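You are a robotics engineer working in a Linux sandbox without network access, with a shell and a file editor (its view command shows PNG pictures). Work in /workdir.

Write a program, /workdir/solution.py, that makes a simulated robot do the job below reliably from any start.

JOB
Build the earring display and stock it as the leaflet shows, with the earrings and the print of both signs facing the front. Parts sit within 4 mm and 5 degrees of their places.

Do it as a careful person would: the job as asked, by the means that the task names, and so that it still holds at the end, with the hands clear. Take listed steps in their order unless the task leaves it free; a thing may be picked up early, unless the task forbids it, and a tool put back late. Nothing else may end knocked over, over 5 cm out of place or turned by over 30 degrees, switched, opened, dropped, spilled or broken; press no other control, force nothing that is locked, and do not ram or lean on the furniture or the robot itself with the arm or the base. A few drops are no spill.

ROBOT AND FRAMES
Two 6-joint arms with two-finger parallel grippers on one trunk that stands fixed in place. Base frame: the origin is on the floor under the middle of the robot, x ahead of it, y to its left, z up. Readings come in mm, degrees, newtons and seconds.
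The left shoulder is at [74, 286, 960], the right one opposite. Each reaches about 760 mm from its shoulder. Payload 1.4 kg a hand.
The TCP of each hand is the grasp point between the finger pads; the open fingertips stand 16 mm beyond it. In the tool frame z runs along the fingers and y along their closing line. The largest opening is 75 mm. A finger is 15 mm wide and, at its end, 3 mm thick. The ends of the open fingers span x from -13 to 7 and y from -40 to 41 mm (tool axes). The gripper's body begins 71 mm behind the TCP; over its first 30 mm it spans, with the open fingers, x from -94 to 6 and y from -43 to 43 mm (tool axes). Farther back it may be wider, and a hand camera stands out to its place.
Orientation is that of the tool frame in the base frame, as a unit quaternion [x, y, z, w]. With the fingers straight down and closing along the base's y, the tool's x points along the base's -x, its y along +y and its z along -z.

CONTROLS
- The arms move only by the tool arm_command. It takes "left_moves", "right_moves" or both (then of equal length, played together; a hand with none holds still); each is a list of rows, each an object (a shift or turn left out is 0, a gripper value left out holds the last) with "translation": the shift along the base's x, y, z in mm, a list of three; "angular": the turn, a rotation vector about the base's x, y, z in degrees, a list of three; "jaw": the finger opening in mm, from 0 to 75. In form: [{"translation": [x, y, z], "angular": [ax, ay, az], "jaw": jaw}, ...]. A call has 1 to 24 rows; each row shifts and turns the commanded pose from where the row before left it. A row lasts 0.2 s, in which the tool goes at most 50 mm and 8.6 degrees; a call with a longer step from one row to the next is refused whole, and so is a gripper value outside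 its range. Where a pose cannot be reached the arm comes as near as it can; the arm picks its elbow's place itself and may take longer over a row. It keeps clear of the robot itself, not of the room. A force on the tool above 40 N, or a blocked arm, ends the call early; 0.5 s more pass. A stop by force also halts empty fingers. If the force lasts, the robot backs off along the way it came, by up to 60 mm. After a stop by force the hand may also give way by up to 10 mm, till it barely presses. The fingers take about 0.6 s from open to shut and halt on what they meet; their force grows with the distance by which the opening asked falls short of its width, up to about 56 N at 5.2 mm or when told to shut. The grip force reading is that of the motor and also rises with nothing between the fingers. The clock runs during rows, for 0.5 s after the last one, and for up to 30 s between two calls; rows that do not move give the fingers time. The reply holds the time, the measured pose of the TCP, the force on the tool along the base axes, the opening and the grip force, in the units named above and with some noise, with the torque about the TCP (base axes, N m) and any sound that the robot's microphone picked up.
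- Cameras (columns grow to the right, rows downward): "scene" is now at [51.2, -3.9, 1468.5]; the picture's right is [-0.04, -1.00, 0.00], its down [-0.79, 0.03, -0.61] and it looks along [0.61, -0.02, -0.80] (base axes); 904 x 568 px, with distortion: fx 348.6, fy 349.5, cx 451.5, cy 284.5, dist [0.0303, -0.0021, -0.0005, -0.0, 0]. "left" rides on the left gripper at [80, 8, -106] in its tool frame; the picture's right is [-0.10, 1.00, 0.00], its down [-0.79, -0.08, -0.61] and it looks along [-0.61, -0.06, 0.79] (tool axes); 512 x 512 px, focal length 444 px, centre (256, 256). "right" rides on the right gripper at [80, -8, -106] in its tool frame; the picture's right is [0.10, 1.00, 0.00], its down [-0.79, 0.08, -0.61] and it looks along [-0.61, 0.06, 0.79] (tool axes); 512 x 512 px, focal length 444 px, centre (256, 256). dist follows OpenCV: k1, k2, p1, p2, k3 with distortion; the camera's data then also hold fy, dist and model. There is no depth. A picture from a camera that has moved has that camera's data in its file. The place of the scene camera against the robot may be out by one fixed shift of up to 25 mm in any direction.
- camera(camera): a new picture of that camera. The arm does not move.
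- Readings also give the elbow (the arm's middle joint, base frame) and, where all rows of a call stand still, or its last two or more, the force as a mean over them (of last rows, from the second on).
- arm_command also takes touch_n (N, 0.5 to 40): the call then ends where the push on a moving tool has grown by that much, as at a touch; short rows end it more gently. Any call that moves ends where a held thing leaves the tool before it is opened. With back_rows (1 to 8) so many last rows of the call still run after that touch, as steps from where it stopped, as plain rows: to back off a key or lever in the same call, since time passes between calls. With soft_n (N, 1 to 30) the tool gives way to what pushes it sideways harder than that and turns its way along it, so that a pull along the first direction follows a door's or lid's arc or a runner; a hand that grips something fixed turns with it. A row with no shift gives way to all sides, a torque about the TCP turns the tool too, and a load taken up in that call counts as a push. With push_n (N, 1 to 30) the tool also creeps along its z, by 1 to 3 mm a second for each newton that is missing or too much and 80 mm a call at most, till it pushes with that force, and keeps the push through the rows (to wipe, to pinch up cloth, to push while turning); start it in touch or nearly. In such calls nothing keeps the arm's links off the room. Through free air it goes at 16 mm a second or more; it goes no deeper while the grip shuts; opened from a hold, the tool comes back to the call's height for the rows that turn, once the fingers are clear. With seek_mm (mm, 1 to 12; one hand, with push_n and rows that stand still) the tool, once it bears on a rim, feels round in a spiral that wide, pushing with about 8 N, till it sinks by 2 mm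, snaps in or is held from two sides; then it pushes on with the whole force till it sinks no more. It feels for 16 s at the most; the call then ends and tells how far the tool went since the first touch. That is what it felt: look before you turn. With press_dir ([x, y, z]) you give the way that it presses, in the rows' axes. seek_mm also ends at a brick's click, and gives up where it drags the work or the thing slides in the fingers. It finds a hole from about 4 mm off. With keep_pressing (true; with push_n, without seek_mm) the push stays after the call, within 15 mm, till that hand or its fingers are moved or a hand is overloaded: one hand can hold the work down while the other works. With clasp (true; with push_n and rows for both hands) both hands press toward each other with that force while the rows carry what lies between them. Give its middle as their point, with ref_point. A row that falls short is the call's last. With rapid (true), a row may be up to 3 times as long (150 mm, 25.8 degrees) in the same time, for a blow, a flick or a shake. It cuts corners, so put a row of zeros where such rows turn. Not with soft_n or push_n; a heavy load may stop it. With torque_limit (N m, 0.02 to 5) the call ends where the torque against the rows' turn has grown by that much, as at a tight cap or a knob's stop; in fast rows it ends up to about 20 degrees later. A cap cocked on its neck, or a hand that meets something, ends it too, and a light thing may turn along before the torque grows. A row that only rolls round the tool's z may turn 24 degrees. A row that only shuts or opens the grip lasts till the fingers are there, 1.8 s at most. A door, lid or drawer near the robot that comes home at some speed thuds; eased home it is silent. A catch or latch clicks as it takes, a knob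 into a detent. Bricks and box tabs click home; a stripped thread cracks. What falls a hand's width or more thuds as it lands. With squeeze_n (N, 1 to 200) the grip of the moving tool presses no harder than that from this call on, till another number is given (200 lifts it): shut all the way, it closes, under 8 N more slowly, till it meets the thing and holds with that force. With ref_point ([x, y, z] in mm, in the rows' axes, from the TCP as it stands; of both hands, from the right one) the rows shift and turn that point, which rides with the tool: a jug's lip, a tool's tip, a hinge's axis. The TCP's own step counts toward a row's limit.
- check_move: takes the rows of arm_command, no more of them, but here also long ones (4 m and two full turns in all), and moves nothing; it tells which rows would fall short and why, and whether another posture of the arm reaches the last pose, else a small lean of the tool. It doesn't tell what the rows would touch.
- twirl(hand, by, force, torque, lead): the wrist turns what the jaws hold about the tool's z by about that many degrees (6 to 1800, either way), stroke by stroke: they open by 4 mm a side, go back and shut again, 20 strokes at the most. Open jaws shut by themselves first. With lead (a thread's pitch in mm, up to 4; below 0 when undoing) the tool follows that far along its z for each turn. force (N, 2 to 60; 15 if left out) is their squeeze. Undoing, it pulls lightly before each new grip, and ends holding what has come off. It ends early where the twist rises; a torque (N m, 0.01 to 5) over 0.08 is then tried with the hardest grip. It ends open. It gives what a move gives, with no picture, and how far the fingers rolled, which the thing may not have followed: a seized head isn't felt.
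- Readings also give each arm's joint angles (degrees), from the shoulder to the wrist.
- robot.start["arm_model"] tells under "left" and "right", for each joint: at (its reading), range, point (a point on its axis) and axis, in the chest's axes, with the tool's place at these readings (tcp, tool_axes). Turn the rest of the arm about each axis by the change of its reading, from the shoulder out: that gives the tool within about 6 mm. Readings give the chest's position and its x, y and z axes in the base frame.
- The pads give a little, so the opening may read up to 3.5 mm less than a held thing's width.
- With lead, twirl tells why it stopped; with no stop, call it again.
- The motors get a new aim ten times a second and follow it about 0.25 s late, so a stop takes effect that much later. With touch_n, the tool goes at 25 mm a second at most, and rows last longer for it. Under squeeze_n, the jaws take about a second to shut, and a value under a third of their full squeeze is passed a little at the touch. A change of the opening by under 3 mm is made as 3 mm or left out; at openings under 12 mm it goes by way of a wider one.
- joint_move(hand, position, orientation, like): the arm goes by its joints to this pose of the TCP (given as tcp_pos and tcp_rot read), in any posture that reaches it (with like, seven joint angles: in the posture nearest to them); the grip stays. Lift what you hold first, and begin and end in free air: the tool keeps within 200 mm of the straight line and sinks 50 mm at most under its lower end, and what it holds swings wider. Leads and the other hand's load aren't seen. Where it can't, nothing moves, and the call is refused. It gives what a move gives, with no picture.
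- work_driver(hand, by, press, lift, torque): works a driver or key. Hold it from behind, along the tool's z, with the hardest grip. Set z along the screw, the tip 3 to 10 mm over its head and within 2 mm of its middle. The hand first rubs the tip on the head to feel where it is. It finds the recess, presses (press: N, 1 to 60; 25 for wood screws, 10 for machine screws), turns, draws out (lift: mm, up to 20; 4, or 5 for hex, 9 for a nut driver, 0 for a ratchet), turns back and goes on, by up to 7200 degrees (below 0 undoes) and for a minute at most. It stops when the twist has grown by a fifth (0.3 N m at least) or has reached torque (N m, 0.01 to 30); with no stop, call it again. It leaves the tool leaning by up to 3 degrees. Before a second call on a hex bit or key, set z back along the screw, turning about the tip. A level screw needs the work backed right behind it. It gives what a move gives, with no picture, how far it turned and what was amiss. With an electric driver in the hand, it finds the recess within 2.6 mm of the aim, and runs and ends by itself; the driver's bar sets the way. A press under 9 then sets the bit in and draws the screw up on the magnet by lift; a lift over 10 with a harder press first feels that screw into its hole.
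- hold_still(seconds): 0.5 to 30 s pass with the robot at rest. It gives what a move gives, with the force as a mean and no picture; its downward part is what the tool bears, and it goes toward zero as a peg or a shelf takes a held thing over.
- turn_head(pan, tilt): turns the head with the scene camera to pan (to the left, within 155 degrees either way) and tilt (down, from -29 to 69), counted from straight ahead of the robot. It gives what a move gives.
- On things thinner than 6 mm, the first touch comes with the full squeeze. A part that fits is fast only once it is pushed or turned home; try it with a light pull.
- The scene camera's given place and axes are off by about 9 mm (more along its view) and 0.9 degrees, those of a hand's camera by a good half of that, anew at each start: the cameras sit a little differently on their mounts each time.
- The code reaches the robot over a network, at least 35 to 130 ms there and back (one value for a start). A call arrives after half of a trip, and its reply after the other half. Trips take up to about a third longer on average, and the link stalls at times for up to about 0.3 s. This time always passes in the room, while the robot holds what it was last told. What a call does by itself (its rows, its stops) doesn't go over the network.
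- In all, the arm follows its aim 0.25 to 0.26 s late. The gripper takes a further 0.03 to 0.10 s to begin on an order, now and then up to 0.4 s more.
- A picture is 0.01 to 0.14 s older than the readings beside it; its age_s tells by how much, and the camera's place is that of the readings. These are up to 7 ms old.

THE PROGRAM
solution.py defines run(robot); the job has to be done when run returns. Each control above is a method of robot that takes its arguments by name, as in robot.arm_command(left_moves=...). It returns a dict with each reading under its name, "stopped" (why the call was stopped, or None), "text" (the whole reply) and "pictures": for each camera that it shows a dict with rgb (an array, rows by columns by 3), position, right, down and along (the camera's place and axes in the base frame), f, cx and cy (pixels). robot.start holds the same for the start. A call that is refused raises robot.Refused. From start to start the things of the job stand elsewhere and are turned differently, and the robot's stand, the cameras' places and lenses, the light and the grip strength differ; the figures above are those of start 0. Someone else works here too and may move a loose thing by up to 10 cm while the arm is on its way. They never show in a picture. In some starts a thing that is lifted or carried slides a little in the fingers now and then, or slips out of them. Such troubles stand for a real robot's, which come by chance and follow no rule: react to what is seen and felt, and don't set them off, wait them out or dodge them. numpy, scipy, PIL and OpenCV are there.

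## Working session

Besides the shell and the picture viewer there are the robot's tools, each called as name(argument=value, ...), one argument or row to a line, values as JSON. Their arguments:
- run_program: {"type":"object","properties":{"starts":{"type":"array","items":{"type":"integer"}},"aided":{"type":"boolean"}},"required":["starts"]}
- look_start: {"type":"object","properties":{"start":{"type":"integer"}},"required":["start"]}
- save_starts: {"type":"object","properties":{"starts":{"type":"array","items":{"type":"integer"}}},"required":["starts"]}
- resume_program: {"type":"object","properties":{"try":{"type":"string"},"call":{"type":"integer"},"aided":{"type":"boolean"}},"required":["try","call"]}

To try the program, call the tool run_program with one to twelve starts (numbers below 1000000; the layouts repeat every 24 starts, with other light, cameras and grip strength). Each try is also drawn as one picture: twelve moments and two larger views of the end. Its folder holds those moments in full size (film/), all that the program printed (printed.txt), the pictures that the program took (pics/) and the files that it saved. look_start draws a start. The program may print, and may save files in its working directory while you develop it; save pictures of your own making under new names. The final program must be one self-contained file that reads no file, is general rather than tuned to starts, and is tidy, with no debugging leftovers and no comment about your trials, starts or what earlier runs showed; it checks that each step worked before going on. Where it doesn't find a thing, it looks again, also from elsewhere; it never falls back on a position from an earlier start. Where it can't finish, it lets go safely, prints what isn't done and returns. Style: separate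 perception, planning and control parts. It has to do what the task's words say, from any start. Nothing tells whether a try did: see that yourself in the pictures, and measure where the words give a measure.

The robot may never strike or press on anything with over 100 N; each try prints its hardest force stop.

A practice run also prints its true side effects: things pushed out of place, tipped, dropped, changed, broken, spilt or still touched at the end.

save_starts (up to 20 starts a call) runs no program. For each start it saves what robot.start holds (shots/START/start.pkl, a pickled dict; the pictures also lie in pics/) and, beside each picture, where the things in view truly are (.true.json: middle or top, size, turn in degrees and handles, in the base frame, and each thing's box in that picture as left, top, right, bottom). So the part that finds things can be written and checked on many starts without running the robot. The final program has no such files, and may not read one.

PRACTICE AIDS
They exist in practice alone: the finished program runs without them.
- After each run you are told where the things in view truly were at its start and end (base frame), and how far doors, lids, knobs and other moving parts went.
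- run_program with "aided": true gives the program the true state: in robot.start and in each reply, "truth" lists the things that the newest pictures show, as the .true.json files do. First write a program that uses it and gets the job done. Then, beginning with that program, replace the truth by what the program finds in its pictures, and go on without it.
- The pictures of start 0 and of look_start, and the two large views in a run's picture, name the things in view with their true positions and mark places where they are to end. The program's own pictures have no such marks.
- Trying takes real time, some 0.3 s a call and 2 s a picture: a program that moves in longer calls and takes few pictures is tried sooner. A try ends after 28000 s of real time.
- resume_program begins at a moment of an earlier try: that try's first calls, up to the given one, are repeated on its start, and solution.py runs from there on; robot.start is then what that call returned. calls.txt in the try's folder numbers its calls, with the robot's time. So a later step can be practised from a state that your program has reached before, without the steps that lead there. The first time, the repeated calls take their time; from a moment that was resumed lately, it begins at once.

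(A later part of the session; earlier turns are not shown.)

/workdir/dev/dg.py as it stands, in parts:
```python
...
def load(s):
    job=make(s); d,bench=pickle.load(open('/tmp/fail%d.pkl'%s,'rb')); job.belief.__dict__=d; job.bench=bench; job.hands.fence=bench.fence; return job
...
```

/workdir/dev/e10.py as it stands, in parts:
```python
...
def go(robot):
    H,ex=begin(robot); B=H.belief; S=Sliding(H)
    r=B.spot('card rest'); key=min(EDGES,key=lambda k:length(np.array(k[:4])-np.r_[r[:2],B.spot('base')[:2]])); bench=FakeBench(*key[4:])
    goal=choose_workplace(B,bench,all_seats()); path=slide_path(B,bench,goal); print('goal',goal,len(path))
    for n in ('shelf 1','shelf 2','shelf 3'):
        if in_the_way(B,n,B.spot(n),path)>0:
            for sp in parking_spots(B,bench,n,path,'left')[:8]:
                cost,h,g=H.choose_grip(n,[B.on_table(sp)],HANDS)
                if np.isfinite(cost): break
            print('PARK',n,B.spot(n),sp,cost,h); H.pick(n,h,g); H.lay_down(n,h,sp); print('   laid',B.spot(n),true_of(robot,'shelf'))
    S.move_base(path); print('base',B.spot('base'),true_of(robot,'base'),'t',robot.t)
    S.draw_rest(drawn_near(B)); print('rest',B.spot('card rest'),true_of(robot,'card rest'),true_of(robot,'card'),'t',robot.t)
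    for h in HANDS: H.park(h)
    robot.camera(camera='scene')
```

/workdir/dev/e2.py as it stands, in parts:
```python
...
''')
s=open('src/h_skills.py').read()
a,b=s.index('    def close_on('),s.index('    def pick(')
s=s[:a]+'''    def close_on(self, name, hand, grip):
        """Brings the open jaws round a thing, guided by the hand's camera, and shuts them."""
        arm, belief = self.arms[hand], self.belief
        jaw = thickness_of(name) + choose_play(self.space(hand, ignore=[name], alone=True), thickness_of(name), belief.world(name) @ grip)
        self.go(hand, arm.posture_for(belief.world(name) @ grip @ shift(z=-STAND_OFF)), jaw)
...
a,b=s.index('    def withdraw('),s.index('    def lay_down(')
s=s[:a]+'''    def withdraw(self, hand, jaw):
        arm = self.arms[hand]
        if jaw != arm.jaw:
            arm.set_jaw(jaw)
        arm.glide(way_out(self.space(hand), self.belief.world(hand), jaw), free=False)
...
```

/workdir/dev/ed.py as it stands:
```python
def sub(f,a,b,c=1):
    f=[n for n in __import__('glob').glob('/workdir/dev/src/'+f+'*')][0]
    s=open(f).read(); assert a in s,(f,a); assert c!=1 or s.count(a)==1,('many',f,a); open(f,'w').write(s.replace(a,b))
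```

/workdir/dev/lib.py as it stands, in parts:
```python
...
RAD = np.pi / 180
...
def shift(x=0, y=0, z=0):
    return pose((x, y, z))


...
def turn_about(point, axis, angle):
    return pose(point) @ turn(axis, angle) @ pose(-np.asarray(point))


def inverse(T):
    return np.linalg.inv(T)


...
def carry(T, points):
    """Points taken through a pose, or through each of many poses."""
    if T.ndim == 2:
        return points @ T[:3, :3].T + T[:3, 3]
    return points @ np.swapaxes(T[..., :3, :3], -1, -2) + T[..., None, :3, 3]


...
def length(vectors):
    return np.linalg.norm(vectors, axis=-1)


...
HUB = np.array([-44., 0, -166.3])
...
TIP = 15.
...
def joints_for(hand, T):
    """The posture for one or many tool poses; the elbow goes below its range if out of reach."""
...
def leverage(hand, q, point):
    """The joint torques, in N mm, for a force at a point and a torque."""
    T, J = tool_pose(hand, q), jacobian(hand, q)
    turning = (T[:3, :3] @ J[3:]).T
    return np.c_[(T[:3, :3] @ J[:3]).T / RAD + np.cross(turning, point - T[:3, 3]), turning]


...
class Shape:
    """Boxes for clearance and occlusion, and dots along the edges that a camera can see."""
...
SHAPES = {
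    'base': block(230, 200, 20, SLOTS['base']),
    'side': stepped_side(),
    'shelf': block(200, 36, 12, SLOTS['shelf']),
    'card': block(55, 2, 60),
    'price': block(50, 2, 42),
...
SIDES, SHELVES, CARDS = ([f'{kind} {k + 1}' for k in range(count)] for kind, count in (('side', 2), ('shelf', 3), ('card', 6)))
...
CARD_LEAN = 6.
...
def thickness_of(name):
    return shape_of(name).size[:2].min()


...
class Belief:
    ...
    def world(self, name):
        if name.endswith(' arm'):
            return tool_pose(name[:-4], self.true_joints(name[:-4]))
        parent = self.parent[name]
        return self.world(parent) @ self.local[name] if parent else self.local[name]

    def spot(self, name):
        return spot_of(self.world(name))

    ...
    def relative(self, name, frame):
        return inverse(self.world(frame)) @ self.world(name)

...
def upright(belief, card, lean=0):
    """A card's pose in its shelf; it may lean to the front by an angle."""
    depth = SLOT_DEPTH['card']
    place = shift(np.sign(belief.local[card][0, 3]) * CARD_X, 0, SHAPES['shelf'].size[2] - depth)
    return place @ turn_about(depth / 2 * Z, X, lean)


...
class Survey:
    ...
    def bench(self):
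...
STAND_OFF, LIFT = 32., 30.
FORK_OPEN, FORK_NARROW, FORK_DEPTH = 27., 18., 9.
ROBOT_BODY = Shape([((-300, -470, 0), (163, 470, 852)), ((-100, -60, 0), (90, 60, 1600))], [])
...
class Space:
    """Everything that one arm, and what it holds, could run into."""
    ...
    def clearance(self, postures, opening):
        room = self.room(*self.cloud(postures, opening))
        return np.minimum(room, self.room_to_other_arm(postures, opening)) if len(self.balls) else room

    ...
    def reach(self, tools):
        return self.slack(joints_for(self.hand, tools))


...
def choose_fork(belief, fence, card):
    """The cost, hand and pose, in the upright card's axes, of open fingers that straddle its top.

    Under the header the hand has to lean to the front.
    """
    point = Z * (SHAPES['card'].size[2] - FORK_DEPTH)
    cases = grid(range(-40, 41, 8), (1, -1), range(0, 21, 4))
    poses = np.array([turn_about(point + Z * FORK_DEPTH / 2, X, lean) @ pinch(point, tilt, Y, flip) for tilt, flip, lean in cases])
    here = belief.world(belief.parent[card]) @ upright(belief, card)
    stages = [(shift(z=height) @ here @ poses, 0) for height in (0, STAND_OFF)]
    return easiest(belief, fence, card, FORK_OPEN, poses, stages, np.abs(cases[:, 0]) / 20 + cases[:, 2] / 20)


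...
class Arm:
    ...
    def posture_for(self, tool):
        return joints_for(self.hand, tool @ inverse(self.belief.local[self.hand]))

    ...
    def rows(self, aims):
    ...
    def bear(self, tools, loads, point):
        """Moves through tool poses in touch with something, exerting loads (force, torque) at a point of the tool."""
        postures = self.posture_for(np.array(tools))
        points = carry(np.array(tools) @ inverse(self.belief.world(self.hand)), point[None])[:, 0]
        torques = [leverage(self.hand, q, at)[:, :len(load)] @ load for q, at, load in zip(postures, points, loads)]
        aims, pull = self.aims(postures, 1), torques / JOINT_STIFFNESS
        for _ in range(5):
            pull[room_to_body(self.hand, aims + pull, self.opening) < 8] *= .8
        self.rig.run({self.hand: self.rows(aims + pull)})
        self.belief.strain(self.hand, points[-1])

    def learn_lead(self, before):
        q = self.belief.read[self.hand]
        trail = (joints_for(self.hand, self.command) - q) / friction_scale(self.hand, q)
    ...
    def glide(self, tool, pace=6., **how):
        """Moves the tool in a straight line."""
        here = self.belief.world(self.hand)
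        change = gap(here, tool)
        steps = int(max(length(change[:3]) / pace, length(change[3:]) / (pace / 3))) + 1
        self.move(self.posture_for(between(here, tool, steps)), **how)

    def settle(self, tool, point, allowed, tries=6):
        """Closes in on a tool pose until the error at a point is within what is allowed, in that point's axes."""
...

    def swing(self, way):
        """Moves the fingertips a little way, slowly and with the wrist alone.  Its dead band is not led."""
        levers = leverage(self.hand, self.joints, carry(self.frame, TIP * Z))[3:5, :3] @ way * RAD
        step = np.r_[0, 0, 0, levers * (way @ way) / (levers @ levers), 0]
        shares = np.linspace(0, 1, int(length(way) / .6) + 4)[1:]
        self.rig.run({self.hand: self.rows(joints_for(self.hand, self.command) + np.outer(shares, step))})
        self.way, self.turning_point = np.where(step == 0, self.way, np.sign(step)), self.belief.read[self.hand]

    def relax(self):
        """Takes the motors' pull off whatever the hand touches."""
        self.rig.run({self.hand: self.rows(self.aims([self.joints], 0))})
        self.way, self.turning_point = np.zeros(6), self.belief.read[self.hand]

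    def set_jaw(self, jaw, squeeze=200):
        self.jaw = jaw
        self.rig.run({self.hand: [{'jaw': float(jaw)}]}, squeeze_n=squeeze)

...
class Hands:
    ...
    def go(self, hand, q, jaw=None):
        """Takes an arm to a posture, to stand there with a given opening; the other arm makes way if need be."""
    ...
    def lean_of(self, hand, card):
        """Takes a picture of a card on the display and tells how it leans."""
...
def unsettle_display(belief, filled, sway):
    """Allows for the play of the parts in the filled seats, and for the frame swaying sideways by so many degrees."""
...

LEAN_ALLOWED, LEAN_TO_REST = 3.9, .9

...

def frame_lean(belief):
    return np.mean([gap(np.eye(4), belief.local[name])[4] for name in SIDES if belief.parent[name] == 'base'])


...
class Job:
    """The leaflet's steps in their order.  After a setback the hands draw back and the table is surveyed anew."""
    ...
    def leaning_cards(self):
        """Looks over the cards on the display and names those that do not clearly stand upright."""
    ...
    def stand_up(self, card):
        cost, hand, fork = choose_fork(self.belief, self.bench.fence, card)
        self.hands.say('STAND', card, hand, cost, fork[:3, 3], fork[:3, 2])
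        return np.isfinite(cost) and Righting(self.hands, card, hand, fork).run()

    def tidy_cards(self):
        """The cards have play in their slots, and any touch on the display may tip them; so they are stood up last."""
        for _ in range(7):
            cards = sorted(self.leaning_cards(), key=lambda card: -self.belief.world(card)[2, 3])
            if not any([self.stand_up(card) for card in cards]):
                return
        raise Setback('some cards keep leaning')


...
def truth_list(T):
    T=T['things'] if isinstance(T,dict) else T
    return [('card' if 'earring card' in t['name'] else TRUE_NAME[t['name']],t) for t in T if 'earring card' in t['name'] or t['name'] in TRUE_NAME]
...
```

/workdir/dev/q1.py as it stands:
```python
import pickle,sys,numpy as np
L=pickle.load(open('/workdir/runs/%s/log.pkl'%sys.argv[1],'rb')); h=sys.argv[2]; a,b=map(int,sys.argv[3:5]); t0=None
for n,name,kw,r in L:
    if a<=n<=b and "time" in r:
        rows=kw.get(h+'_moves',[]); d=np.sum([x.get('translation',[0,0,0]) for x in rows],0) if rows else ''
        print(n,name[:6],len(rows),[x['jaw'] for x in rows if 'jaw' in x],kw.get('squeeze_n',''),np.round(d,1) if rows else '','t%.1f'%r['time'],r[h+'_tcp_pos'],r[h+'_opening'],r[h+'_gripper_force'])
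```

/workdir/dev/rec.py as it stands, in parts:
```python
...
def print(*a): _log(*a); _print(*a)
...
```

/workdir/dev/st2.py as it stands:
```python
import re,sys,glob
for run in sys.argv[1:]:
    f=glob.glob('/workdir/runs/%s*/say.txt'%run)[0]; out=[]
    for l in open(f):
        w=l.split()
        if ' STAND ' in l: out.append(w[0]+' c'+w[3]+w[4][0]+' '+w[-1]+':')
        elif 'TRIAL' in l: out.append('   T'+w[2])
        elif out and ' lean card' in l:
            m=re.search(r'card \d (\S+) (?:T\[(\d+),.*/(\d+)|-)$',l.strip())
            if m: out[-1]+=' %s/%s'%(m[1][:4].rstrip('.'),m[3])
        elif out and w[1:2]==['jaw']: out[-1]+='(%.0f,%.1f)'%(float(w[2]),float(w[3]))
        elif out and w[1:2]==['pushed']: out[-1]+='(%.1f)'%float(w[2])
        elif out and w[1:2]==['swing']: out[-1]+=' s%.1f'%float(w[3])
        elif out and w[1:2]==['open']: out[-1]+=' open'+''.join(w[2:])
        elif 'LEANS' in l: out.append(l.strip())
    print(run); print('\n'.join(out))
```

```bash
cd /workdir/dev; python3 - <<'E'
from ed import sub
s=open('src/g_control.py').read()
a=s.index("    def swing(self"); b=s.index("    def relax")
s=s[:a]+'''    def creep(self, way):
        """Moves the fingertips slowly to the side by the roll joint alone, which has the shortest lever and jerks least."""
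        lever = leverage(self.hand, self.joints, carry(self.frame, TIP * Z))[5, :3] @ way * RAD
        shares = np.linspace(0, 1, int(length(way) / .6) + 3)[1:]
        self.rig.run({self.hand: self.rows(joints_for(self.hand, self.command) + np.outer(shares, np.eye(6)[5]) * (way @ way) / lever)})
        self.turning_point = self.belief.read[self.hand]

'''+s[b:]
open('src/g_control.py','w').write(s)
s=open('src/h_skills.py').read()
a=s.index("LEAN_ALLOWED, LEAN_TO"); b=s.index("def frame_lean")
s=s[:a]+'''LEAN_ALLOWED, LEAN_PAST = 4.1, 2.7


class Righting:
    """Stands a leaning card up with the inside of a finger, slowly and with no touch on the display.

    A card leans as far as its foot lets it.  Pushed a little past upright, the foot slides to
    the middle of the slot, and from there the card can lean only a little either way.
    """

    def __init__(self, hands, card, hand, fork):
        self.hands, self.belief, self.card, self.hand, self.fork = hands, hands.belief, card, hand, fork
        self.arm, self.slant = hands.arms[hand], FORK_DEPTH * abs(fork[2, 1])

    def place(self):
        return self.belief.world(self.belief.parent[self.card]) @ upright(self.belief, self.card)

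    def lean(self):
        return self.hands.lean_of(self.hand, self.card)

    def offset(self):
        """How far behind the upright card's top the middle between the fingers lies."""
        top = SHAPES['card'].size[2] - FORK_DEPTH / 2
        return carry(inverse(self.place()) @ self.belief.world(self.hand) @ inverse(self.fork), top * Z)[1]

    def lean_left(self, way):
        """How far a finger still lets the card lean to its side; at the top, a millimetre makes a degree."""
        return (self.arm.opening - self.slant - thickness_of(self.card)) / 2 - way * self.offset()

    def come_to(self, tool):
        self.arm.glide(tool, 4)
        self.arm.settle(tool, tool @ shift(z=TIP), np.array([4, 1.5, 2, 3, 3, 2]), 4)
        self.arm.relax()

    def creep_to(self, offset):
        for _ in range(2):
            if abs(offset - self.offset()) > .6:
                self.arm.creep((offset - self.offset()) * self.place()[:3, 1])
        self.hands.say('      open')

    def straddle(self):
        self.hands.go(self.hand, self.arm.posture_for(shift(z=STAND_OFF) @ self.place() @ self.fork), FORK_OPEN)
        unsettle_display(self.belief, self.hands.filled, .5)
        for height in (FORK_DEPTH + 5, 0):
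            self.lean()
            self.come_to(shift(z=height) @ self.place() @ self.fork)
        self.creep_to(-2 * np.sign(self.lean() or 0))
        self.arm.set_jaw(FORK_NARROW + self.slant, squeeze=5)

    def run(self):
        self.straddle()
        for _ in range(5):
            lean = self.lean()
            if lean is not None and abs(lean) < LEAN_ALLOWED:
                break
            self.push(lean or CARD_LEAN)
            self.creep_to(0)
        self.arm.set_jaw(FORK_OPEN, squeeze=5)
        self.arm.glide(shift(z=STAND_OFF) @ self.belief.world(self.hand), 4)

    def push(self, lean):
        """Pushes the card's top past upright."""
        way, to_go = np.sign(lean), abs(lean) + LEAN_PAST
        for _ in range(12):
            self.arm.creep(way * np.clip(.7 * to_go, .6, 3.5) * self.place()[:3, 1])
            lean = self.lean()
            self.hands.say('      pushed', self.lean_left(way))
            to_go = (self.lean_left(way) if lean is None else way * lean) + LEAN_PAST
            if to_go < .5 or self.lean_left(way) < -4.5:
                return


'''+s[b:]
open('src/h_skills.py','w').write(s)
sub('f_p',"27., 18., 9.","27., 14., 9.")
sub('f_p',"""    stages = [(shift(z=height) @ here @ poses, 0) for height in (0, STAND_OFF)]
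""","""    stages = [(shift(z=height) @ here @ poses, 0) for height in (0, STAND_OFF)]
    stages += [(here @ poses @ turn_about(HUB, Z, roll), FORK_NARROW - FORK_OPEN) for roll in (-11, 11)]
""")
sub('j_j',"""        return np.isfinite(cost) and Righting(self.hands, card, hand, fork).run()""","""        if np.isfinite(cost):
            Righting(self.hands, card, hand, fork).run()""")
sub('j_j',"""        for _ in range(7):
            cards = sorted(self.leaning_cards(), key=lambda card: -self.belief.world(card)[2, 3])
            if not any([self.stand_up(card) for card in cards]):
                return
""","""        for _ in range(5):
            cards = sorted(self.leaning_cards(), key=lambda card: -self.belief.world(card)[2, 3])
            if not cards:
                return
            for card in cards:
                self.stand_up(card)
""")
E
cat > exp.py <<'E'
class Exp(Righting):
    def run(self):
        self.straddle()
        for k in range(4):
            self.hands.say('TRIAL',k); lean=self.lean()
            if lean is not None and abs(lean)<LEAN_ALLOWED and k<3:
                way=1 if k==1 else -1
                self.creep_to(way*(5+self.lean_left(way))); self.creep_to(0); lean=self.lean()
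            if lean is None or abs(lean)>LEAN_ALLOWED: self.push(lean or 6); self.creep_to(0)
        self.lean()
        self.arm.set_jaw(FORK_OPEN, squeeze=5); self.lean()
        self.arm.glide(shift(z=STAND_OFF) @ self.belief.world(self.hand), 4)
_tidy0=Job.tidy_cards
def _tidy(self):
    self.leaning_cards()
    for card in CARDS:
        cost, hand, fork = choose_fork(self.belief, self.bench.fence, card)
        self.hands.say('STAND', card, hand, cost, fork[:3, 3], fork[:3, 2])
        if np.isfinite(cost): Exp(self.hands,card,hand,fork).run()
    _tidy0(self)
Job.tidy_cards=_tidy
E
python3 build.py dv.py exp.py rec.py; cat > q5.py <<'E'
from lib import *
import glob
for run in sys.argv[1:]:
    f=sorted(glob.glob('/workdir/runs/%s/b[0-9]*.pkl'%run))[-1]
    B=object.__new__(Belief); B.__dict__=pickle.load(open(f,'rb'))
    fence=Shape([((900,-2000,0),(2000,2000,2000))],[]); out=[]
    for c in CARDS:
        cost,hand,fork=choose_fork(B,fence,c); out.append('%s%.1f%s'%(hand[0],cost,str((fork[:2,2]*57).round().astype(int))))
    print(run,B.spot('base').round(),' '.join(out))
E
python3 q5.py 027_start5 027_start32 028_start27 028_start31 028_start50 030_start52
```

```text
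027_start5 [410.  49. -91.] linf[-37   0] linf[-37   0] l2.2[ 0 12] l2.1[0 0] l2.3[0 4] l1.8[0 4]
027_start32 [427.  46. -89.] l2.5[ 0 19] l3.2[ 8 19] l2.6[ 0 16] l2.3[0 4] l2.2[0 4] l2.5[ 0 16]
028_start27 [424. -40. -91.] r3.3[-8 19] r2.6[ 0 19] r2.6[ 0 16] r2.3[0 0] r2.4[0 4] r2.8[ 0 19]
028_start31 [384. -40. -93.] l3.1[ 8 19] r2.7[ 0 19] r2.8[ 0 19] r2.1[0 0] r2.1[0 0] r2.9[ 0 19]
028_start50 [434.  36. -93.] l2.9[ 0 19] l3.7[16 19] l2.6[ 0 16] l2.4[0 4] l2.2[0 0] l2.4[ 0 12]
030_start52 [393. -53. -90.] r2.7[ 0 19] r2.4[ 0 19] r2.2[0 8] r2.1[0 4] r2.2[0 4] r2.4[ 0 12]
```

```bash
cd /workdir/dev; cat > q6.py <<'E'
from lib import *
import glob
for a in sys.argv[1:]:
    run,n=a.split(':'); f=[f for f in sorted(glob.glob('/workdir/runs/%s/b[0-9]*.pkl'%run)) if int(f[-8:-4])<=int(n)][-1]
    B=object.__new__(Belief); B.__dict__=pickle.load(open(f,'rb'))
    fence=Shape([((900,-2000,0),(2000,2000,2000))],[])
    for c in CARDS[:3]:
        cost,hand,fork=choose_fork(B,fence,c); here=B.world(B.parent[c])@upright(B,c); sp=Space(B,hand,fence,ignore=[c],alone=True)
        T=[here@fork,shift(z=32)@here@fork]+[here@fork@turn_about(HUB,Z,r) for r in(-11,11)]
        print(run,c,hand,round(cost,1),(fork[:2,2]*57).round(),np.array([sp.clearance(joints_for(hand,t)[None],o)[0] for t,o in zip(T,(27,27,14,14))]),sp.reach(np.array(T)))
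E
python3 q6.py 027_start5:837 030_start52:745 028_start50:746
```

```text
027_start5 card 1 left 2.4 [ 0. 19.] [13.47 11.   16.08 10.68] [29.4  28.36 29.4  29.4 ]
027_start5 card 2 left 2.8 [ 8. 19.] [13.27 10.8  19.17 10.45] [25.37 22.12 25.37 25.37]
027_start5 card 3 left 2.2 [0. 8.] [ 8.38 18.22 21.02  5.97] [20.79 13.69 20.79 20.79]
030_start52 card 1 right 2.7 [ 0. 19.] [ 8.69 11.69 10.88 13.39] [22.8  15.68 22.8  22.8 ]
030_start52 card 2 right 2.4 [ 0. 19.] [13.1  11.11 10.28 16.59] [29.36 25.46 29.36 29.36]
030_start52 card 3 right 2.2 [0. 8.] [ 7.89 18.34  5.36 14.11] [28.13 21.43 28.14 28.12]
028_start50 card 1 left 2.4 [ 0. 19.] [13.66 11.49 16.97 10.74] [29.17 21.85 29.16 29.18]
028_start50 card 2 left 3.0 [ 8. 19.] [13.78 11.63 18.68 10.88] [20.31 12.77 20.31 20.31]
028_start50 card 3 left 2.4 [ 0. 16.] [ 8.62 20.16 20.72  7.06] [22.32 17.95 22.32 22.32]
```

run_program(
  starts=[33],
  aided=true,
)

```text
start 33: the program ran to its end; ended at 3659 s after 2325 calls; force stops 0; side effects: none; picture: runs/031_start33/film.png
truly, at the start (base frame, mm): display base middle [611.0, 41.0, 750.0], turned -94.0 degrees; stepped side middle [631.0, 335.0, 851.0], turned -82.0 degrees; stepped side middle [642.0, 256.0, 851.0], turned -82.0 degrees; display shelf middle [433.0, 280.0, 746.0], turned -96.0 degrees; display shelf middle [503.0, 332.0, 746.0], turned -88.0 degrees; display shelf middle [439.0, 12.0, 746.0], turned -106.0 degrees; pink earring card middle [519.0, -250.0, 774.0], turned -88.0 degrees; teal earring card middle [445.0, -166.0, 774.0], turned -88.0 degrees; white earring card middle [523.0, -337.0, 774.0], turned -88.0 degrees; pink earring card middle [453.0, -340.0, 774.0], turned -88.0 degrees; teal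 earring card middle [515.0, -163.0, 774.0], turned -88.0 degrees; white earring card middle [449.0, -253.0, 774.0], turned -88.0 degrees; header sign middle [660.0, -245.0, 766.0], turned -88.0 degrees; price sign middle [590.0, -247.0, 765.0], turned -88.0 degrees; floor fan vanes middle [537.0, -616.0, 990.0], turned to 0.0 degrees (shut 0.0, open 180.0); slotted rest middle [637.0, 295.0, 747.0], turned -82.0 degrees
truly, at the end (base frame, mm): display base middle [420.0, 17.0, 750.0], turned -91.0 degrees; stepped side middle [440.0, 102.0, 855.0], turned -92.0 degrees; stepped side middle [435.0, -68.0, 855.0], turned -91.0 degrees; display shelf middle [469.0, 16.0, 870.0], turned -92.0 degrees; display shelf middle [385.0, 18.0, 786.0], turned 88.0 degrees; display shelf middle [427.0, 17.0, 828.0], turned 89.0 degrees; pink earring card middle [387.0, 55.0, 813.0], turned -92.0 degrees; teal earring card middle [471.0, 54.0, 897.0], turned -92.0 degrees; white earring card middle [428.0, 54.0, 855.0], turned -91.0 degrees; pink earring card middle [427.0, -20.0, 855.0], turned -91.0 degrees; teal earring card middle [384.0, -20.0, 813.0], turned -92.0 degrees; white earring card middle [469.0, -22.0, 897.0], turned -92.0 degrees; header sign middle [500.0, 15.0, 958.0], turned -92.0 degrees; price sign middle [341.0, 20.0, 769.0], turned -92.0 degrees; floor fan vanes middle [537.0, -616.0, 990.0], turned to 0.0 degrees (shut 0.0, open 180.0); card rest middle [557.0, -242.0, 749.0], turned -86.0 degrees
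truly, parts that move: floor fan vanes turns from 0 (shut) to 180 (open) degrees: 0 at the start, 0 to 0 on the way, 0 at the end
Setback: the base is not at the hand.
Setback: some cards keep leaning.
Setback: some cards keep leaning.
The display is not finished: some cards keep leaning.
```

```bash
cd /workdir/dev; python3 st2.py 031_start33
```

```text
031_start33
676 LEANS [5.9, 6.0, 6.0, 6.1, 5.9, 5.9] ['/6', '/6', '/6', '/6', '/6', '/6']
676 c1l [0.,0.3,-0.9]: 5.83/6 5.79/6 5.81/6 open
   T0 5.90/6 5.73/6(5.3) 0.63/1(2.1) -2.4/2(-0.1) open
   T1 -0.0/0 open open -5.4/5 1.65/1(2.4) 1.63/1(2.0) 1.67/1(1.0) 4.92/6(0.2) open
   T2 5.85/6 1.30/1(2.5) -5.9/6(-0.8) open
   T3 -5.9/6 -0.1/1(3.4) 6.05/6(1.1) open 5.89/6 5.88/6
734 c2r [-0.1,0.3,-0.9]: 6.14/6 5.48/6 6.12/6 open
   T0 6.03/6 5.75/6(5.8) None/2(2.9) -5.9/6(-0.6) open
   T1 None/6 None/6(3.9) None/6(0.3) -5.9/6(-1.6) open
   T2 None/6 -5.8/6(2.7) open
   T3 None/6 -5.8/6(3.3) open None/6 -5.8/6
783 c3r [0.,0.2,-1.]: 6.00/6 6.00/6 4.67/6 open
   T0 5.97/6 4.99/5(4.6) 0.51/0(1.8) -2.1/2(-0.3) -5.9/6(-1.0) open
   T1 -5.9/6 -3.4/3(3.2) 5.79/6(-0.1) open
   T2 5.96/6 3.10/3(3.2) -1.7/2(-0.2) -2.4/2(-0.7) open
   T3 0.08/0 0.04/0 -0.0/0
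824 c4r [0.,0.1,-1.]: 6.25/6 6.17/6 6.09/6 open
   T0 6.15/6 5.45/5(5.0) 0.07/0(1.4) -1.9/2(-0.5) -2.6/3(-1.0) open
   T1 -2.4/3 open open -5.5/6 0.33/0(1.9) 6.14/6(0.3) open
   T2 6.10/6 2.16/2(2.5) -2.5/3(-0.9) open
   T3 None/4 2.22/2(2.6) -2.0/2(-0.5) -2.9/3(-1.2) open -2.9/3 -2.7/3
878 c5l [0.,0.1,-1.]: 6.10/6 6.08/6 6.14/6 open
   T0 6.05/6 5.32/5(4.6) 0.33/0(1.0) -2.5/3(-0.9) open
   T1 -2.7/3 open open -4.9/5 2.07/2(1.6) 2.04/2(0.9) 2.13/2(0.6) 2.02/2(-0.1) None/2(-1.0) 6.04/6(-2.1) open
   T2 6.19/6 3.10/3(2.8) -2.2/2(-0.6) open
   T3 0.12/0 0.11/0 -0.0/0
931 c6l [0.,0.2,-1.]: 6.02/6 5.90/6 5.92/6 open
   T0 5.88/6 6.01/6(5.9) 2.24/2(2.4) -2.7/3(-0.9) open
   T1 None/3 -2.4/3(5.1) open
   T2 None/3 -3.2/3(3.0) open
   T3 -2.5/3 -2.5/3 -2.5/3
968 LEANS [6.1, -5.9, 6.1, -5.9, 5.9, -3.1] ['/6', '/6', '/6', '/6', '/6', '/3']
968 c2r [-0.1,0.3,-0.9]: -5.5/6 -5.8/6 -5.8/6 open None/6 -5.8/6(1.9) open -5.4/6 -3.3/3(3.6) 6.17/6(0.3) open 6.02/6 2.96/3(3.7) None/2(0.3) -5.8/6(-1.8) open -5.4/6 -2.5/3(3.0) 6.16/6(-0.5) open 5.95/6 3.16/3(3.9) None/2(0.1) -5.8/6(-1.2) open
1018 c1l [0.,0.3,-0.9]: 6.10/6 6.03/6 6.07/6 open 6.18/6 4.01/4(4.0) -1.5/1(0.0) None/2(-5.3) open 6.07/6 6.13/6(8.8) 6.06/6(5.9) 3.23/3(3.4) -2.9/3(-0.6) open -2.8/3
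1055 c3r [0.,0.2,-1.]: 5.85/6 5.95/6 5.92/6 open 5.66/6 4.64/5(4.1) -0.3/0(0.6) -2.8/2(-1.2) open 3.64/4
1080 c4r [0.,0.,-1.]: -6.0/6 -5.8/6 -5.8/6 open -5.8/6 -5.4/5(5.2) 2.44/3(1.8) open 5.68/5 1.68/2(1.9) -2.2/2(-1.2) open 0.14/0
1109 c5l [0.,0.1,-1.]: 6.08/6 6.11/6 6.17/6 open 6.18/6 5.10/5(4.7) -0.0/0(0.9) -1.7/2(-0.5) -2.2/3(-0.9) open -2.6/3
1137 LEANS [-2.6, -5.8, 4.3, 5.9, -2.7, -2.6] ['/3', '/6', '/4', '/6', '/3', '/3']
1137 c2r [-0.1,0.3,-0.9]: None/6 -5.8/6 -5.7/6 open -5.4/6 -5.4/6(4.8) 1.81/1(1.3) 1.84/1(0.9) None/1(0.2) 6.24/6(-1.9) open 5.86/6 1.50/1(2.5) -2.5/3(-0.1) open 3.21/3
1173 c3r [0.,0.2,-1.]: 4.03/4 4.12/4 4.20/4 open 4.59/4 4.20/4(3.8) -0.4/1(0.3) -1.4/2(-0.7) None/6(-1.8) -6.0/6(-2.5) open -6.4/6 -3.6/3(3.5) 1.03/2(-0.1) 5.51/6(-1.1) open 5.54/6 2.27/3(2.4) -1.6/2(-1.0) None/3(-1.6) -6.2/6(-2.4) open -6.1/6 0.28/0(2.9) 5.55/6(1.4) open 5.70/6 2.49/3(2.5) 0.09/2(-0.9) -6.2/6(-2.9) open
1233 c4r [0.,0.,-1.]: 6.07/6 5.86/6 6.04/6 open None/6 4.06/4(3.9) -0.6/1(-0.1) -2.6/3(-1.5) open -3.1/3
1259 LEANS [-2.7, 3.9, -6.2, -2.8, -2.7, 5.7] ['/3', '/4', '/6', '/3', '/3', '/6']
1259 c6l [0.,0.2,-1.]: 5.88/6 5.78/6 5.88/6 open 5.80/6 5.73/6(4.9) 1.52/2(2.0) -2.2/2(-0.4) open -0.2/0
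1283 c3r [0.,0.2,-1.]: -6.2/6 -6.2/6 -6.2/6 open -6.1/6 -5.3/5(5.3) 1.04/1(1.9) 0.91/1(0.8) 5.75/6(-0.4) open 5.80/6 2.56/3(2.3) 1.32/1(-0.6) -6.1/6(-3.9) open -6.0/6 -2.3/2(2.9) 5.71/6(-0.1) open 5.69/6 2.34/3(2.5) -1.9/2(-1.2) -3.1/3(-1.9) open -3.3/3
1336 LEANS [-2.7, 4.2, -3.5, -2.6, -2.5, 5.8] ['/3', '/4', '/3', '/3', '/3', '/6']
1336 c2r [0.,0.3,-0.9]: 4.29/4 4.26/4 4.31/4 open 4.36/4 4.05/4(4.3) -0.0/0(1.2) -2.7/3(-0.7) open -2.6/3
1358 c6l [0.,0.2,-1.]: 6.02/6 5.99/6 5.99/6 open 5.85/6 5.89/6(6.0) 3.86/4(3.8) -1.9/1(-0.0) -2.3/2(-0.4) open -6.0/6 -2.9/3(3.3) 6.04/6(-0.3) open 6.04/6 3.56/3(3.6) -0.5/0(0.8) -2.9/3(-0.8) open -2.7/3
1406 LEANS [-2.7, -3.3, -3.0, 5.9, 6.0, -3.4] ['/3', '/3', '/3', '/6', '/6', '/3']
1406 c5l [0.,0.,-1.]: 5.99/6 6.04/6 6.05/6 open 6.11/6 6.06/6(6.0) 0.17/1(1.5) -0.6/1(0.2) -3.7/5(-1.5) open -5.8/6 -3.5/4(3.6) 1.85/2(0.3) 1.79/2(-0.5) 6.17/6(-1.1) open 6.22/6 1.95/2(2.2) -2.7/3(-1.4) open -2.8/3
1449 c4r [0.,0.,-1.]: 5.95/6 5.92/6 None/6 open None/6 4.19/4(3.8) 0.38/0(0.8) -4.2/5(-2.0) open None/6 -5.8/6(3.2) open None/6 -5.9/6(2.2) open None/6 -5.8/6(2.7) open None/6 -5.9/6(2.9) open
1498 LEANS [-2.7, -2.5, -2.7, -5.5, -2.7, -2.7] ['/3', '/3', '/3', '/6', '/3', '/3']
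1498 c1l [0.,0.3,-0.9]: -2.3/3 -2.3/3 -2.4/3 open
   T0 -2.4/3 open open 6.14/6 2.49/3(3.1) -2.6/3(-0.6) open
   T1 -2.5/3 open open -5.4/6 -2.6/3(2.9) 6.28/6(-0.6) open
   T2 6.09/6 2.15/2(2.9) -2.8/3(-0.8) open
   T3 -2.6/3 -2.6/3 -2.6/3
1547 c2r [-0.1,0.3,-0.9]: 6.17/6 6.38/6 5.88/6 open
   T0 5.98/6 5.88/6(5.4) None/0(2.0) -5.7/6(-1.4) open
   T1 -5.4/6 None/3(3.1) 2.89/4(-0.3) open
   T2 6.18/6 2.73/3(3.3) -2.1/2(0.1) -2.7/3(-0.3) open
   T3 -2.6/3 -2.5/3 -2.6/3
1594 c3r [0.,0.2,-1.]: -3.4/3 -3.2/3 -2.9/3 open
   T0 -2.7/3 open open 5.97/6 2.06/2(2.5) -3.2/3(-0.9) open
   T1 -3.3/3 open open -6.1/6 -3.3/3(3.0) 5.70/6(0.8) open
   T2 5.99/6 2.69/3(3.1) -0.6/1(0.6) -3.6/3(-1.2) open
   T3 None/6 -6.0/6(3.4) open -6.1/6 -6.1/6
1645 c4r [0.,0.,-1.]: -6.2/6 -5.9/6 -5.8/6 open
   T0 -5.9/6 -6.0/6(7.0) -3.5/3(3.6) 6.07/6(0.2) open
   T1 None/6 1.81/2(2.2) -1.5/1(-0.4) -2.8/3(-1.5) open
   T2 -3.2/3 open open 5.63/5 1.59/2(1.8) -2.6/3(-1.4) open
   T3 0.17/0 0.20/0 0.10/0
1692 c5l [0.,0.,-1.]: 6.08/6 6.05/6 5.99/6 open
   T0 6.15/6 5.30/5(5.2) 0.19/1(2.0) -0.5/1(0.5) -2.9/3(-0.1) open
   T1 -3.4/3 open open -5.9/6 -4.7/5(5.1) 6.14/6(0.1) open
   T2 6.08/6 2.91/3(3.0) -2.0/2(-0.6) -2.6/3(-0.9) open
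   T3 -2.8/3 -2.8/3 -2.8/3
1745 c6l [0.,0.2,-1.]: 5.92/6 5.74/6 5.91/6 open
   T0 5.64/6 5.78/6(6.0) 2.26/2(2.6) -2.4/2(-0.6) open
   T1 -5.9/6 -3.8/4(3.8) 2.40/2(-0.6) open
   T2 2.12/2 open open 5.99/6 1.35/1(1.9) -2.8/3(-1.1) open
   T3 -2.5/3 -2.5/3 -2.5/3
1790 LEANS [-2.4, -2.6, -6.3, 6.0, -2.7, -3.3] ['/3', '/3', '/6', '/6', '/3', '/3']
1790 c3r [0.,0.2,-1.]: -6.2/6 -6.1/6 -6.1/6 open -6.1/6 -5.9/6(6.5) -1.4/1(2.7) 5.53/6(-0.1) open 5.70/6 3.91/4(3.5) 1.11/1(1.4) -2.5/3(-1.2) open -3.6/3
1827 c4r [0.,0.,-1.]: 6.03/6 5.85/6 None/6 open None/6 4.01/4(4.1) -0.5/1(0.2) -5.9/6(-1.9) open -6.0/6 -3.9/4(4.2) 6.11/6(0.8) open None/6 3.24/3(3.0) -1.4/1(-0.5) -2.4/2(-1.3) open 0.03/0
1870 LEANS [5.7, 6.2, -3.7, -0.1, -2.8, -3.0] ['/6', '/6', '/3', '/0', '/3', '/3']
1870 c2r [-0.1,0.3,-0.9]: 6.13/6 6.42/6 6.22/6 open 6.21/6 5.80/5(5.1) -0.0/1(1.0) -2.3/3(-0.7) open -5.4/6 -2.5/3(3.0) 6.22/6(-0.4) open 5.67/5 1.68/1(2.1) -2.6/3(-0.9) open -2.5/3
1910 c1l [0.,0.3,-0.9]: 6.00/6 6.01/6 5.97/6 open 6.04/6 5.95/6(5.9) 1.71/2(2.5) -2.3/2(-0.0) open -2.4/2
1941 LEANS [-2.6, -3.4, -5.8, 6.0, -2.6, 5.8] ['/2', '/3', '/6', '/6', '/3', '/6']
1941 c3r [0.,0.2,-1.]: -6.3/6 -6.2/6 -6.2/6 open -6.1/6 -6.5/6(6.1) 3.51/5(2.2) open 5.88/6 3.76/4(3.6) -1.6/1(0.1) -1.7/1(-0.0) -2.7/3(-0.9) open -6.6/6 -3.8/3(3.5) 1.44/1(0.3) 1.92/2(-0.7) 5.93/6(-1.2) open 6.05/6 3.95/4(3.6) -0.2/0(1.0) -2.0/2(-0.5) -6.1/6(-1.5) open -6.3/6 -3.5/3(3.3) 5.73/6(-0.2) open
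2003 c6l [0.,0.2,-1.]: 5.93/6 5.94/6 5.90/6 open 5.73/6 4.83/5(4.1) 0.10/1(1.2) -2.2/2(-0.6) open 5.89/6 4.55/5(4.3) 0.03/0(1.1) -2.5/2(-0.7) open None/3 -3.2/3(3.3) open None/3 -2.8/3(3.5) open -2.8/3
2051 c4r [0.,0.1,-1.]: 6.19/6 6.06/6 6.02/6 open 6.18/6 5.67/5(4.7) 0.44/1(1.2) -5.7/6(-2.2) open None/6 -5.8/6(2.6) open None/6 None/6(3.2) -5.8/6(-0.5) open -5.9/6 None/3(3.3) 1.90/2(-0.6) 2.33/2(-0.9) open 2.52/2
2102 LEANS [5.9, -4.2, 6.0, 2.4, -2.6, -2.5] ['/6', '/3', '/6', '/2', '/3', '/3']
2102 c2r [-0.1,0.3,-0.9]: None/3 6.16/6 6.12/6 open 5.98/6 4.79/5(4.8) -0.1/0(1.0) -3.3/3(-1.0) open -3.3/3
2128 c1l [0.,0.3,-0.9]: 5.91/6 5.96/6 5.88/6 open 5.94/6 5.80/6(5.5) 2.69/3(3.6) -5.9/6(0.1) open -3.4/4
2153 c3r [0.,0.2,-1.]: 5.99/6 5.96/6 5.91/6 open 5.89/6 5.58/6(5.0) 0.58/1(1.3) -1.6/2(-1.1) None/6(-2.1) -6.0/6(-2.9) open -6.0/6 -3.8/4(3.9) 5.31/6(0.3) open 5.86/6 3.55/4(3.4) -0.9/1(-0.2) -3.2/3(-1.5) open -3.3/3
2201 LEANS [-6.0, -3.7, -3.6, 6.2, 5.7, 5.9] ['/6', '/3', '/3', '/6', '/6', '/6']
2201 c1l [0.,0.3,-0.9]: -6.0/6 -5.8/6 -5.9/6 open -5.9/6 -5.1/5(5.5) 5.96/6(1.8) open 5.90/6 -0.2/1(1.5) -1.8/0(0.3) -1.9/2(0.1) -3.2/3(-0.6) open -2.8/3
2235 c6l [0.,0.2,-1.]: 5.97/6 5.98/6 6.05/6 open 6.00/6 5.72/5(5.0) -0.0/0(1.0) -2.8/3(-1.1) open -3.3/3
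2256 c4r [0.,0.,-1.]: 6.12/6 5.98/6 None/6 open None/5 -0.1/0(1.2) -2.1/2(-1.1) -3.3/3(-1.9) open -2.8/3
2279 c5l [0.,0.,-1.]: 6.01/6 5.96/6 5.99/6 open 6.15/6 5.53/5(5.5) 1.87/2(2.4) -5.7/6(-2.5) open -5.9/6 None/1(2.4) 6.13/6(-0.9) open 5.99/6 2.07/2(2.4) -2.0/2(-0.8) -3.1/3(-1.5) open -3.5/3
```

```bash
cd /workdir/dev; cat > q7.py <<'E'
from lib import *
import glob,re
run=sys.argv[1]; L=pickle.load(open('/workdir/runs/%s/log.pkl'%run,'rb'))
ev={}; cur=None
for l in open('/workdir/runs/%s/say.txt'%run):
    w=l.split()
    if ' STAND ' in l: ev[int(w[0])]=(int(w[3]),w[4])
first=min(ev); f=[f for f in sorted(glob.glob('/workdir/runs/%s/b[0-9]*.pkl'%run)) if int(f[-8:-4])<=first][-1]
B=object.__new__(Belief); B.__dict__=pickle.load(open(f,'rb'))
P=np.array([carry(B.world(c),30*Z) for c in CARDS]); print([(c[-1],(B.relative(c,'base')[:3,3]).round().astype(int).tolist()) for c in CARDS])
state={}; t0=0
for n,name,kw,r in L:
    if n-1 in ev: cur=ev[n-1]; t0=n-1
    if n<first or name!='camera' or not r.get('truth'): continue
    for k,t in truth_list(r['truth']):
        if k!='card': continue
        i=length(P-t['centre']).argmin()+1; s=state.get(i)
        if s and s[0]!=t['tilt'] and not (cur and cur[0]==i and s[1]>t0) and abs(s[0]-t['tilt'])>1:
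            print('card',i,s[0],'->',t['tilt'],'between',s[1],n,'now',cur,'since',t0)
        state[i]=(t['tilt'],n)
E
python3 q7.py 031_start33
```

```text
[('1', [-37, 49, 127]), ('2', [37, 49, 127]), ('3', [37, 8, 85]), ('4', [37, -35, 43]), ('5', [-37, -34, 43]), ('6', [-37, 7, 85])]
card 3 0 -> 6 between 838 840 now (4, 'right') since 824
card 4 3 -> 6 between 901 906 now (5, 'left') since 878
card 5 0 -> 6 between 945 947 now (6, 'left') since 931
card 4 0 -> 6 between 1122 1124 now (5, 'left') since 1109
card 6 3 -> 6 between 1206 1208 now (3, 'right') since 1173
card 6 0 -> 6 between 1298 1300 now (3, 'right') since 1283
card 5 3 -> 6 between 1379 1381 now (6, 'left') since 1358
card 4 2 -> 6 between 1381 1383 now (6, 'left') since 1358
card 2 3 -> 6 between 1511 1517 now (1, 'left') since 1498
card 6 3 -> 6 between 1607 1613 now (3, 'right') since 1594
card 5 3 -> 6 between 1677 1682 now (4, 'right') since 1645
card 4 0 -> 6 between 1709 1711 now (5, 'left') since 1692
card 1 3 -> 6 between 1816 1818 now (3, 'right') since 1790
card 2 3 -> 6 between 1816 1818 now (3, 'right') since 1790
card 6 3 -> 6 between 1874 1878 now (2, 'right') since 1870
card 3 3 -> 6 between 1874 1878 now (2, 'right') since 1870
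card 4 0 -> 6 between 1874 1878 now (2, 'right') since 1870
card 1 2 -> 6 between 1959 1961 now (3, 'right') since 1941
card 5 3 -> 6 between 2106 2110 now (2, 'right') since 2102
card 6 3 -> 6 between 2106 2110 now (2, 'right') since 2102
card 4 2 -> 6 between 2106 2110 now (2, 'right') since 2102
card 1 4 -> 6 between 2151 2157 now (3, 'right') since 2153
```

```bash
cd /workdir/dev; python3 q1.py 031_start33 right 1871 1882; python3 q1.py 031_start33 right 2103 2112;  python3 q1.py 031_start33 right 1814 1820; awk '$1>=1812 && $1<=1820 || $1>=1870 && $1<=1882' ../runs/031_start33/say.txt | cut -c1-100; python3 - <<'E'
import cv2,glob,numpy as np
ims=[cv2.imread('/workdir/runs/031_start33/fit%04d.jpg'%n) for n in (1874,1878,1816)]
cv2.imwrite('/tmp/s.png',cv2.resize(np.hstack(ims),None,fx=.7,fy=.7,interpolation=cv2.INTER_AREA))
E
```

```text
1871 arm_co 0 []   t2895.2 [244.4, -361.1, 998.3] 27.4 0.0
1872 arm_co 0 []   t2896.6 [244.4, -361.1, 998.3] 27.4 0.0
1873 arm_co 22 []  [232.1 343.1 -30.8] t2901.7 [476.2, -16.4, 975.5] 27.4 0.1
1875 arm_co 7 []  [-5.1  6.5  3.9] t2905.1 [472.9, -13.3, 964.4] 27.4 0.0
1876 arm_co 1 []  [ -5.2   0.  -24.7] t2906.0 [468.7, -13.9, 952.9] 27.4 0.1
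1877 arm_co 1 []  [ 5.9 -2.5 12.3] t2906.8 [470.5, -14.5, 955.8] 27.4 0.1
1879 arm_co 5 []  [ -4.8   2.2 -16.3] t2909.6 [468.5, -12.8, 939.3] 27.4 0.1
1880 arm_co 1 []  [ 3.7 -1.6  2.3] t2910.4 [469.8, -14.8, 939.7] 27.4 0.1
1882 arm_co 7 []  [-3.4 -0.  -1.4] t2913.7 [466.6, -13.1, 939.2] 27.4 0.1
2103 arm_co 0 []   t3299.7 [496.4, -108.4, 1029.5] 27.4 0.1
2104 arm_co 0 []   t3300.9 [496.4, -108.4, 1029.4] 27.4 0.2
2105 arm_co 12 []  [-18.8  89.1 -57.2] t3303.9 [475.9, -18.1, 978.1] 27.4 0.0
2107 arm_co 7 []  [-8.3  6.2 -0.7] t3307.1 [471.1, -14.9, 963.1] 27.4 0.1
2108 arm_co 1 []  [ -3.8  -2.4 -24.7] t3308.1 [468.1, -16.1, 949.9] 27.4 0.1
2109 arm_co 1 []  [ 6.5 -4.2 10.3] t3308.9 [469.9, -18.3, 950.8] 27.4 0.1
2111 arm_co 3 []  [-4.4  4.9 -4.2] t3311.3 [468.9, -15.4, 942.3] 27.4 0.1
2112 arm_co 1 []  [ -2.4   1.  -18.9] t3312.1 [467.6, -14.9, 939.4] 27.4 0.1
1815 arm_co 13 []  [ 6.9 -0.7  1.6] t2793.2 [426.9, -10.2, 895.9] 17.2 0.0
1817 arm_co 7 []  [3.5 0.1 0.8] t2796.3 [430.7, -11.5, 896.8] 17.2 0.1
1819 arm_co 7 []  [3.5 0.4 0.8] t2799.5 [432.3, -11.9, 895.5] 17.2 0.1
1812       lean card 3 -1.46 T[424,-20,855]/-91/1
1812       pushed 2.71
1814       lean card 3 5.53 T[422,-20,855]/-91/6
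1814       pushed -0.13
1815       open
1816       lean card 3 5.70 T[422,-20,855]/-91/6
1818       lean card 3 3.91 T[423,-20,855]/-91/4
1818       pushed 3.55
1820       lean card 3 1.11 T[425,-20,855]/-91/1
1820       pushed 1.39
1870 LEANS [5.7, 6.2, -3.7, -0.1, -2.8, -3.0] ['/6', '/6', '/3', '/0', '/3', '/3']
1870 STAND card 2 right 2.80 [2.1,-3.8,66.] [-0.1,0.3,-0.9]
1874       lean card 2 6.13 T[464,-21,897]/-92/6
1878       lean card 2 6.42 T[464,-21,897]/-92/6
1881       lean card 2 6.22 T[464,-21,897]/-92/6
```

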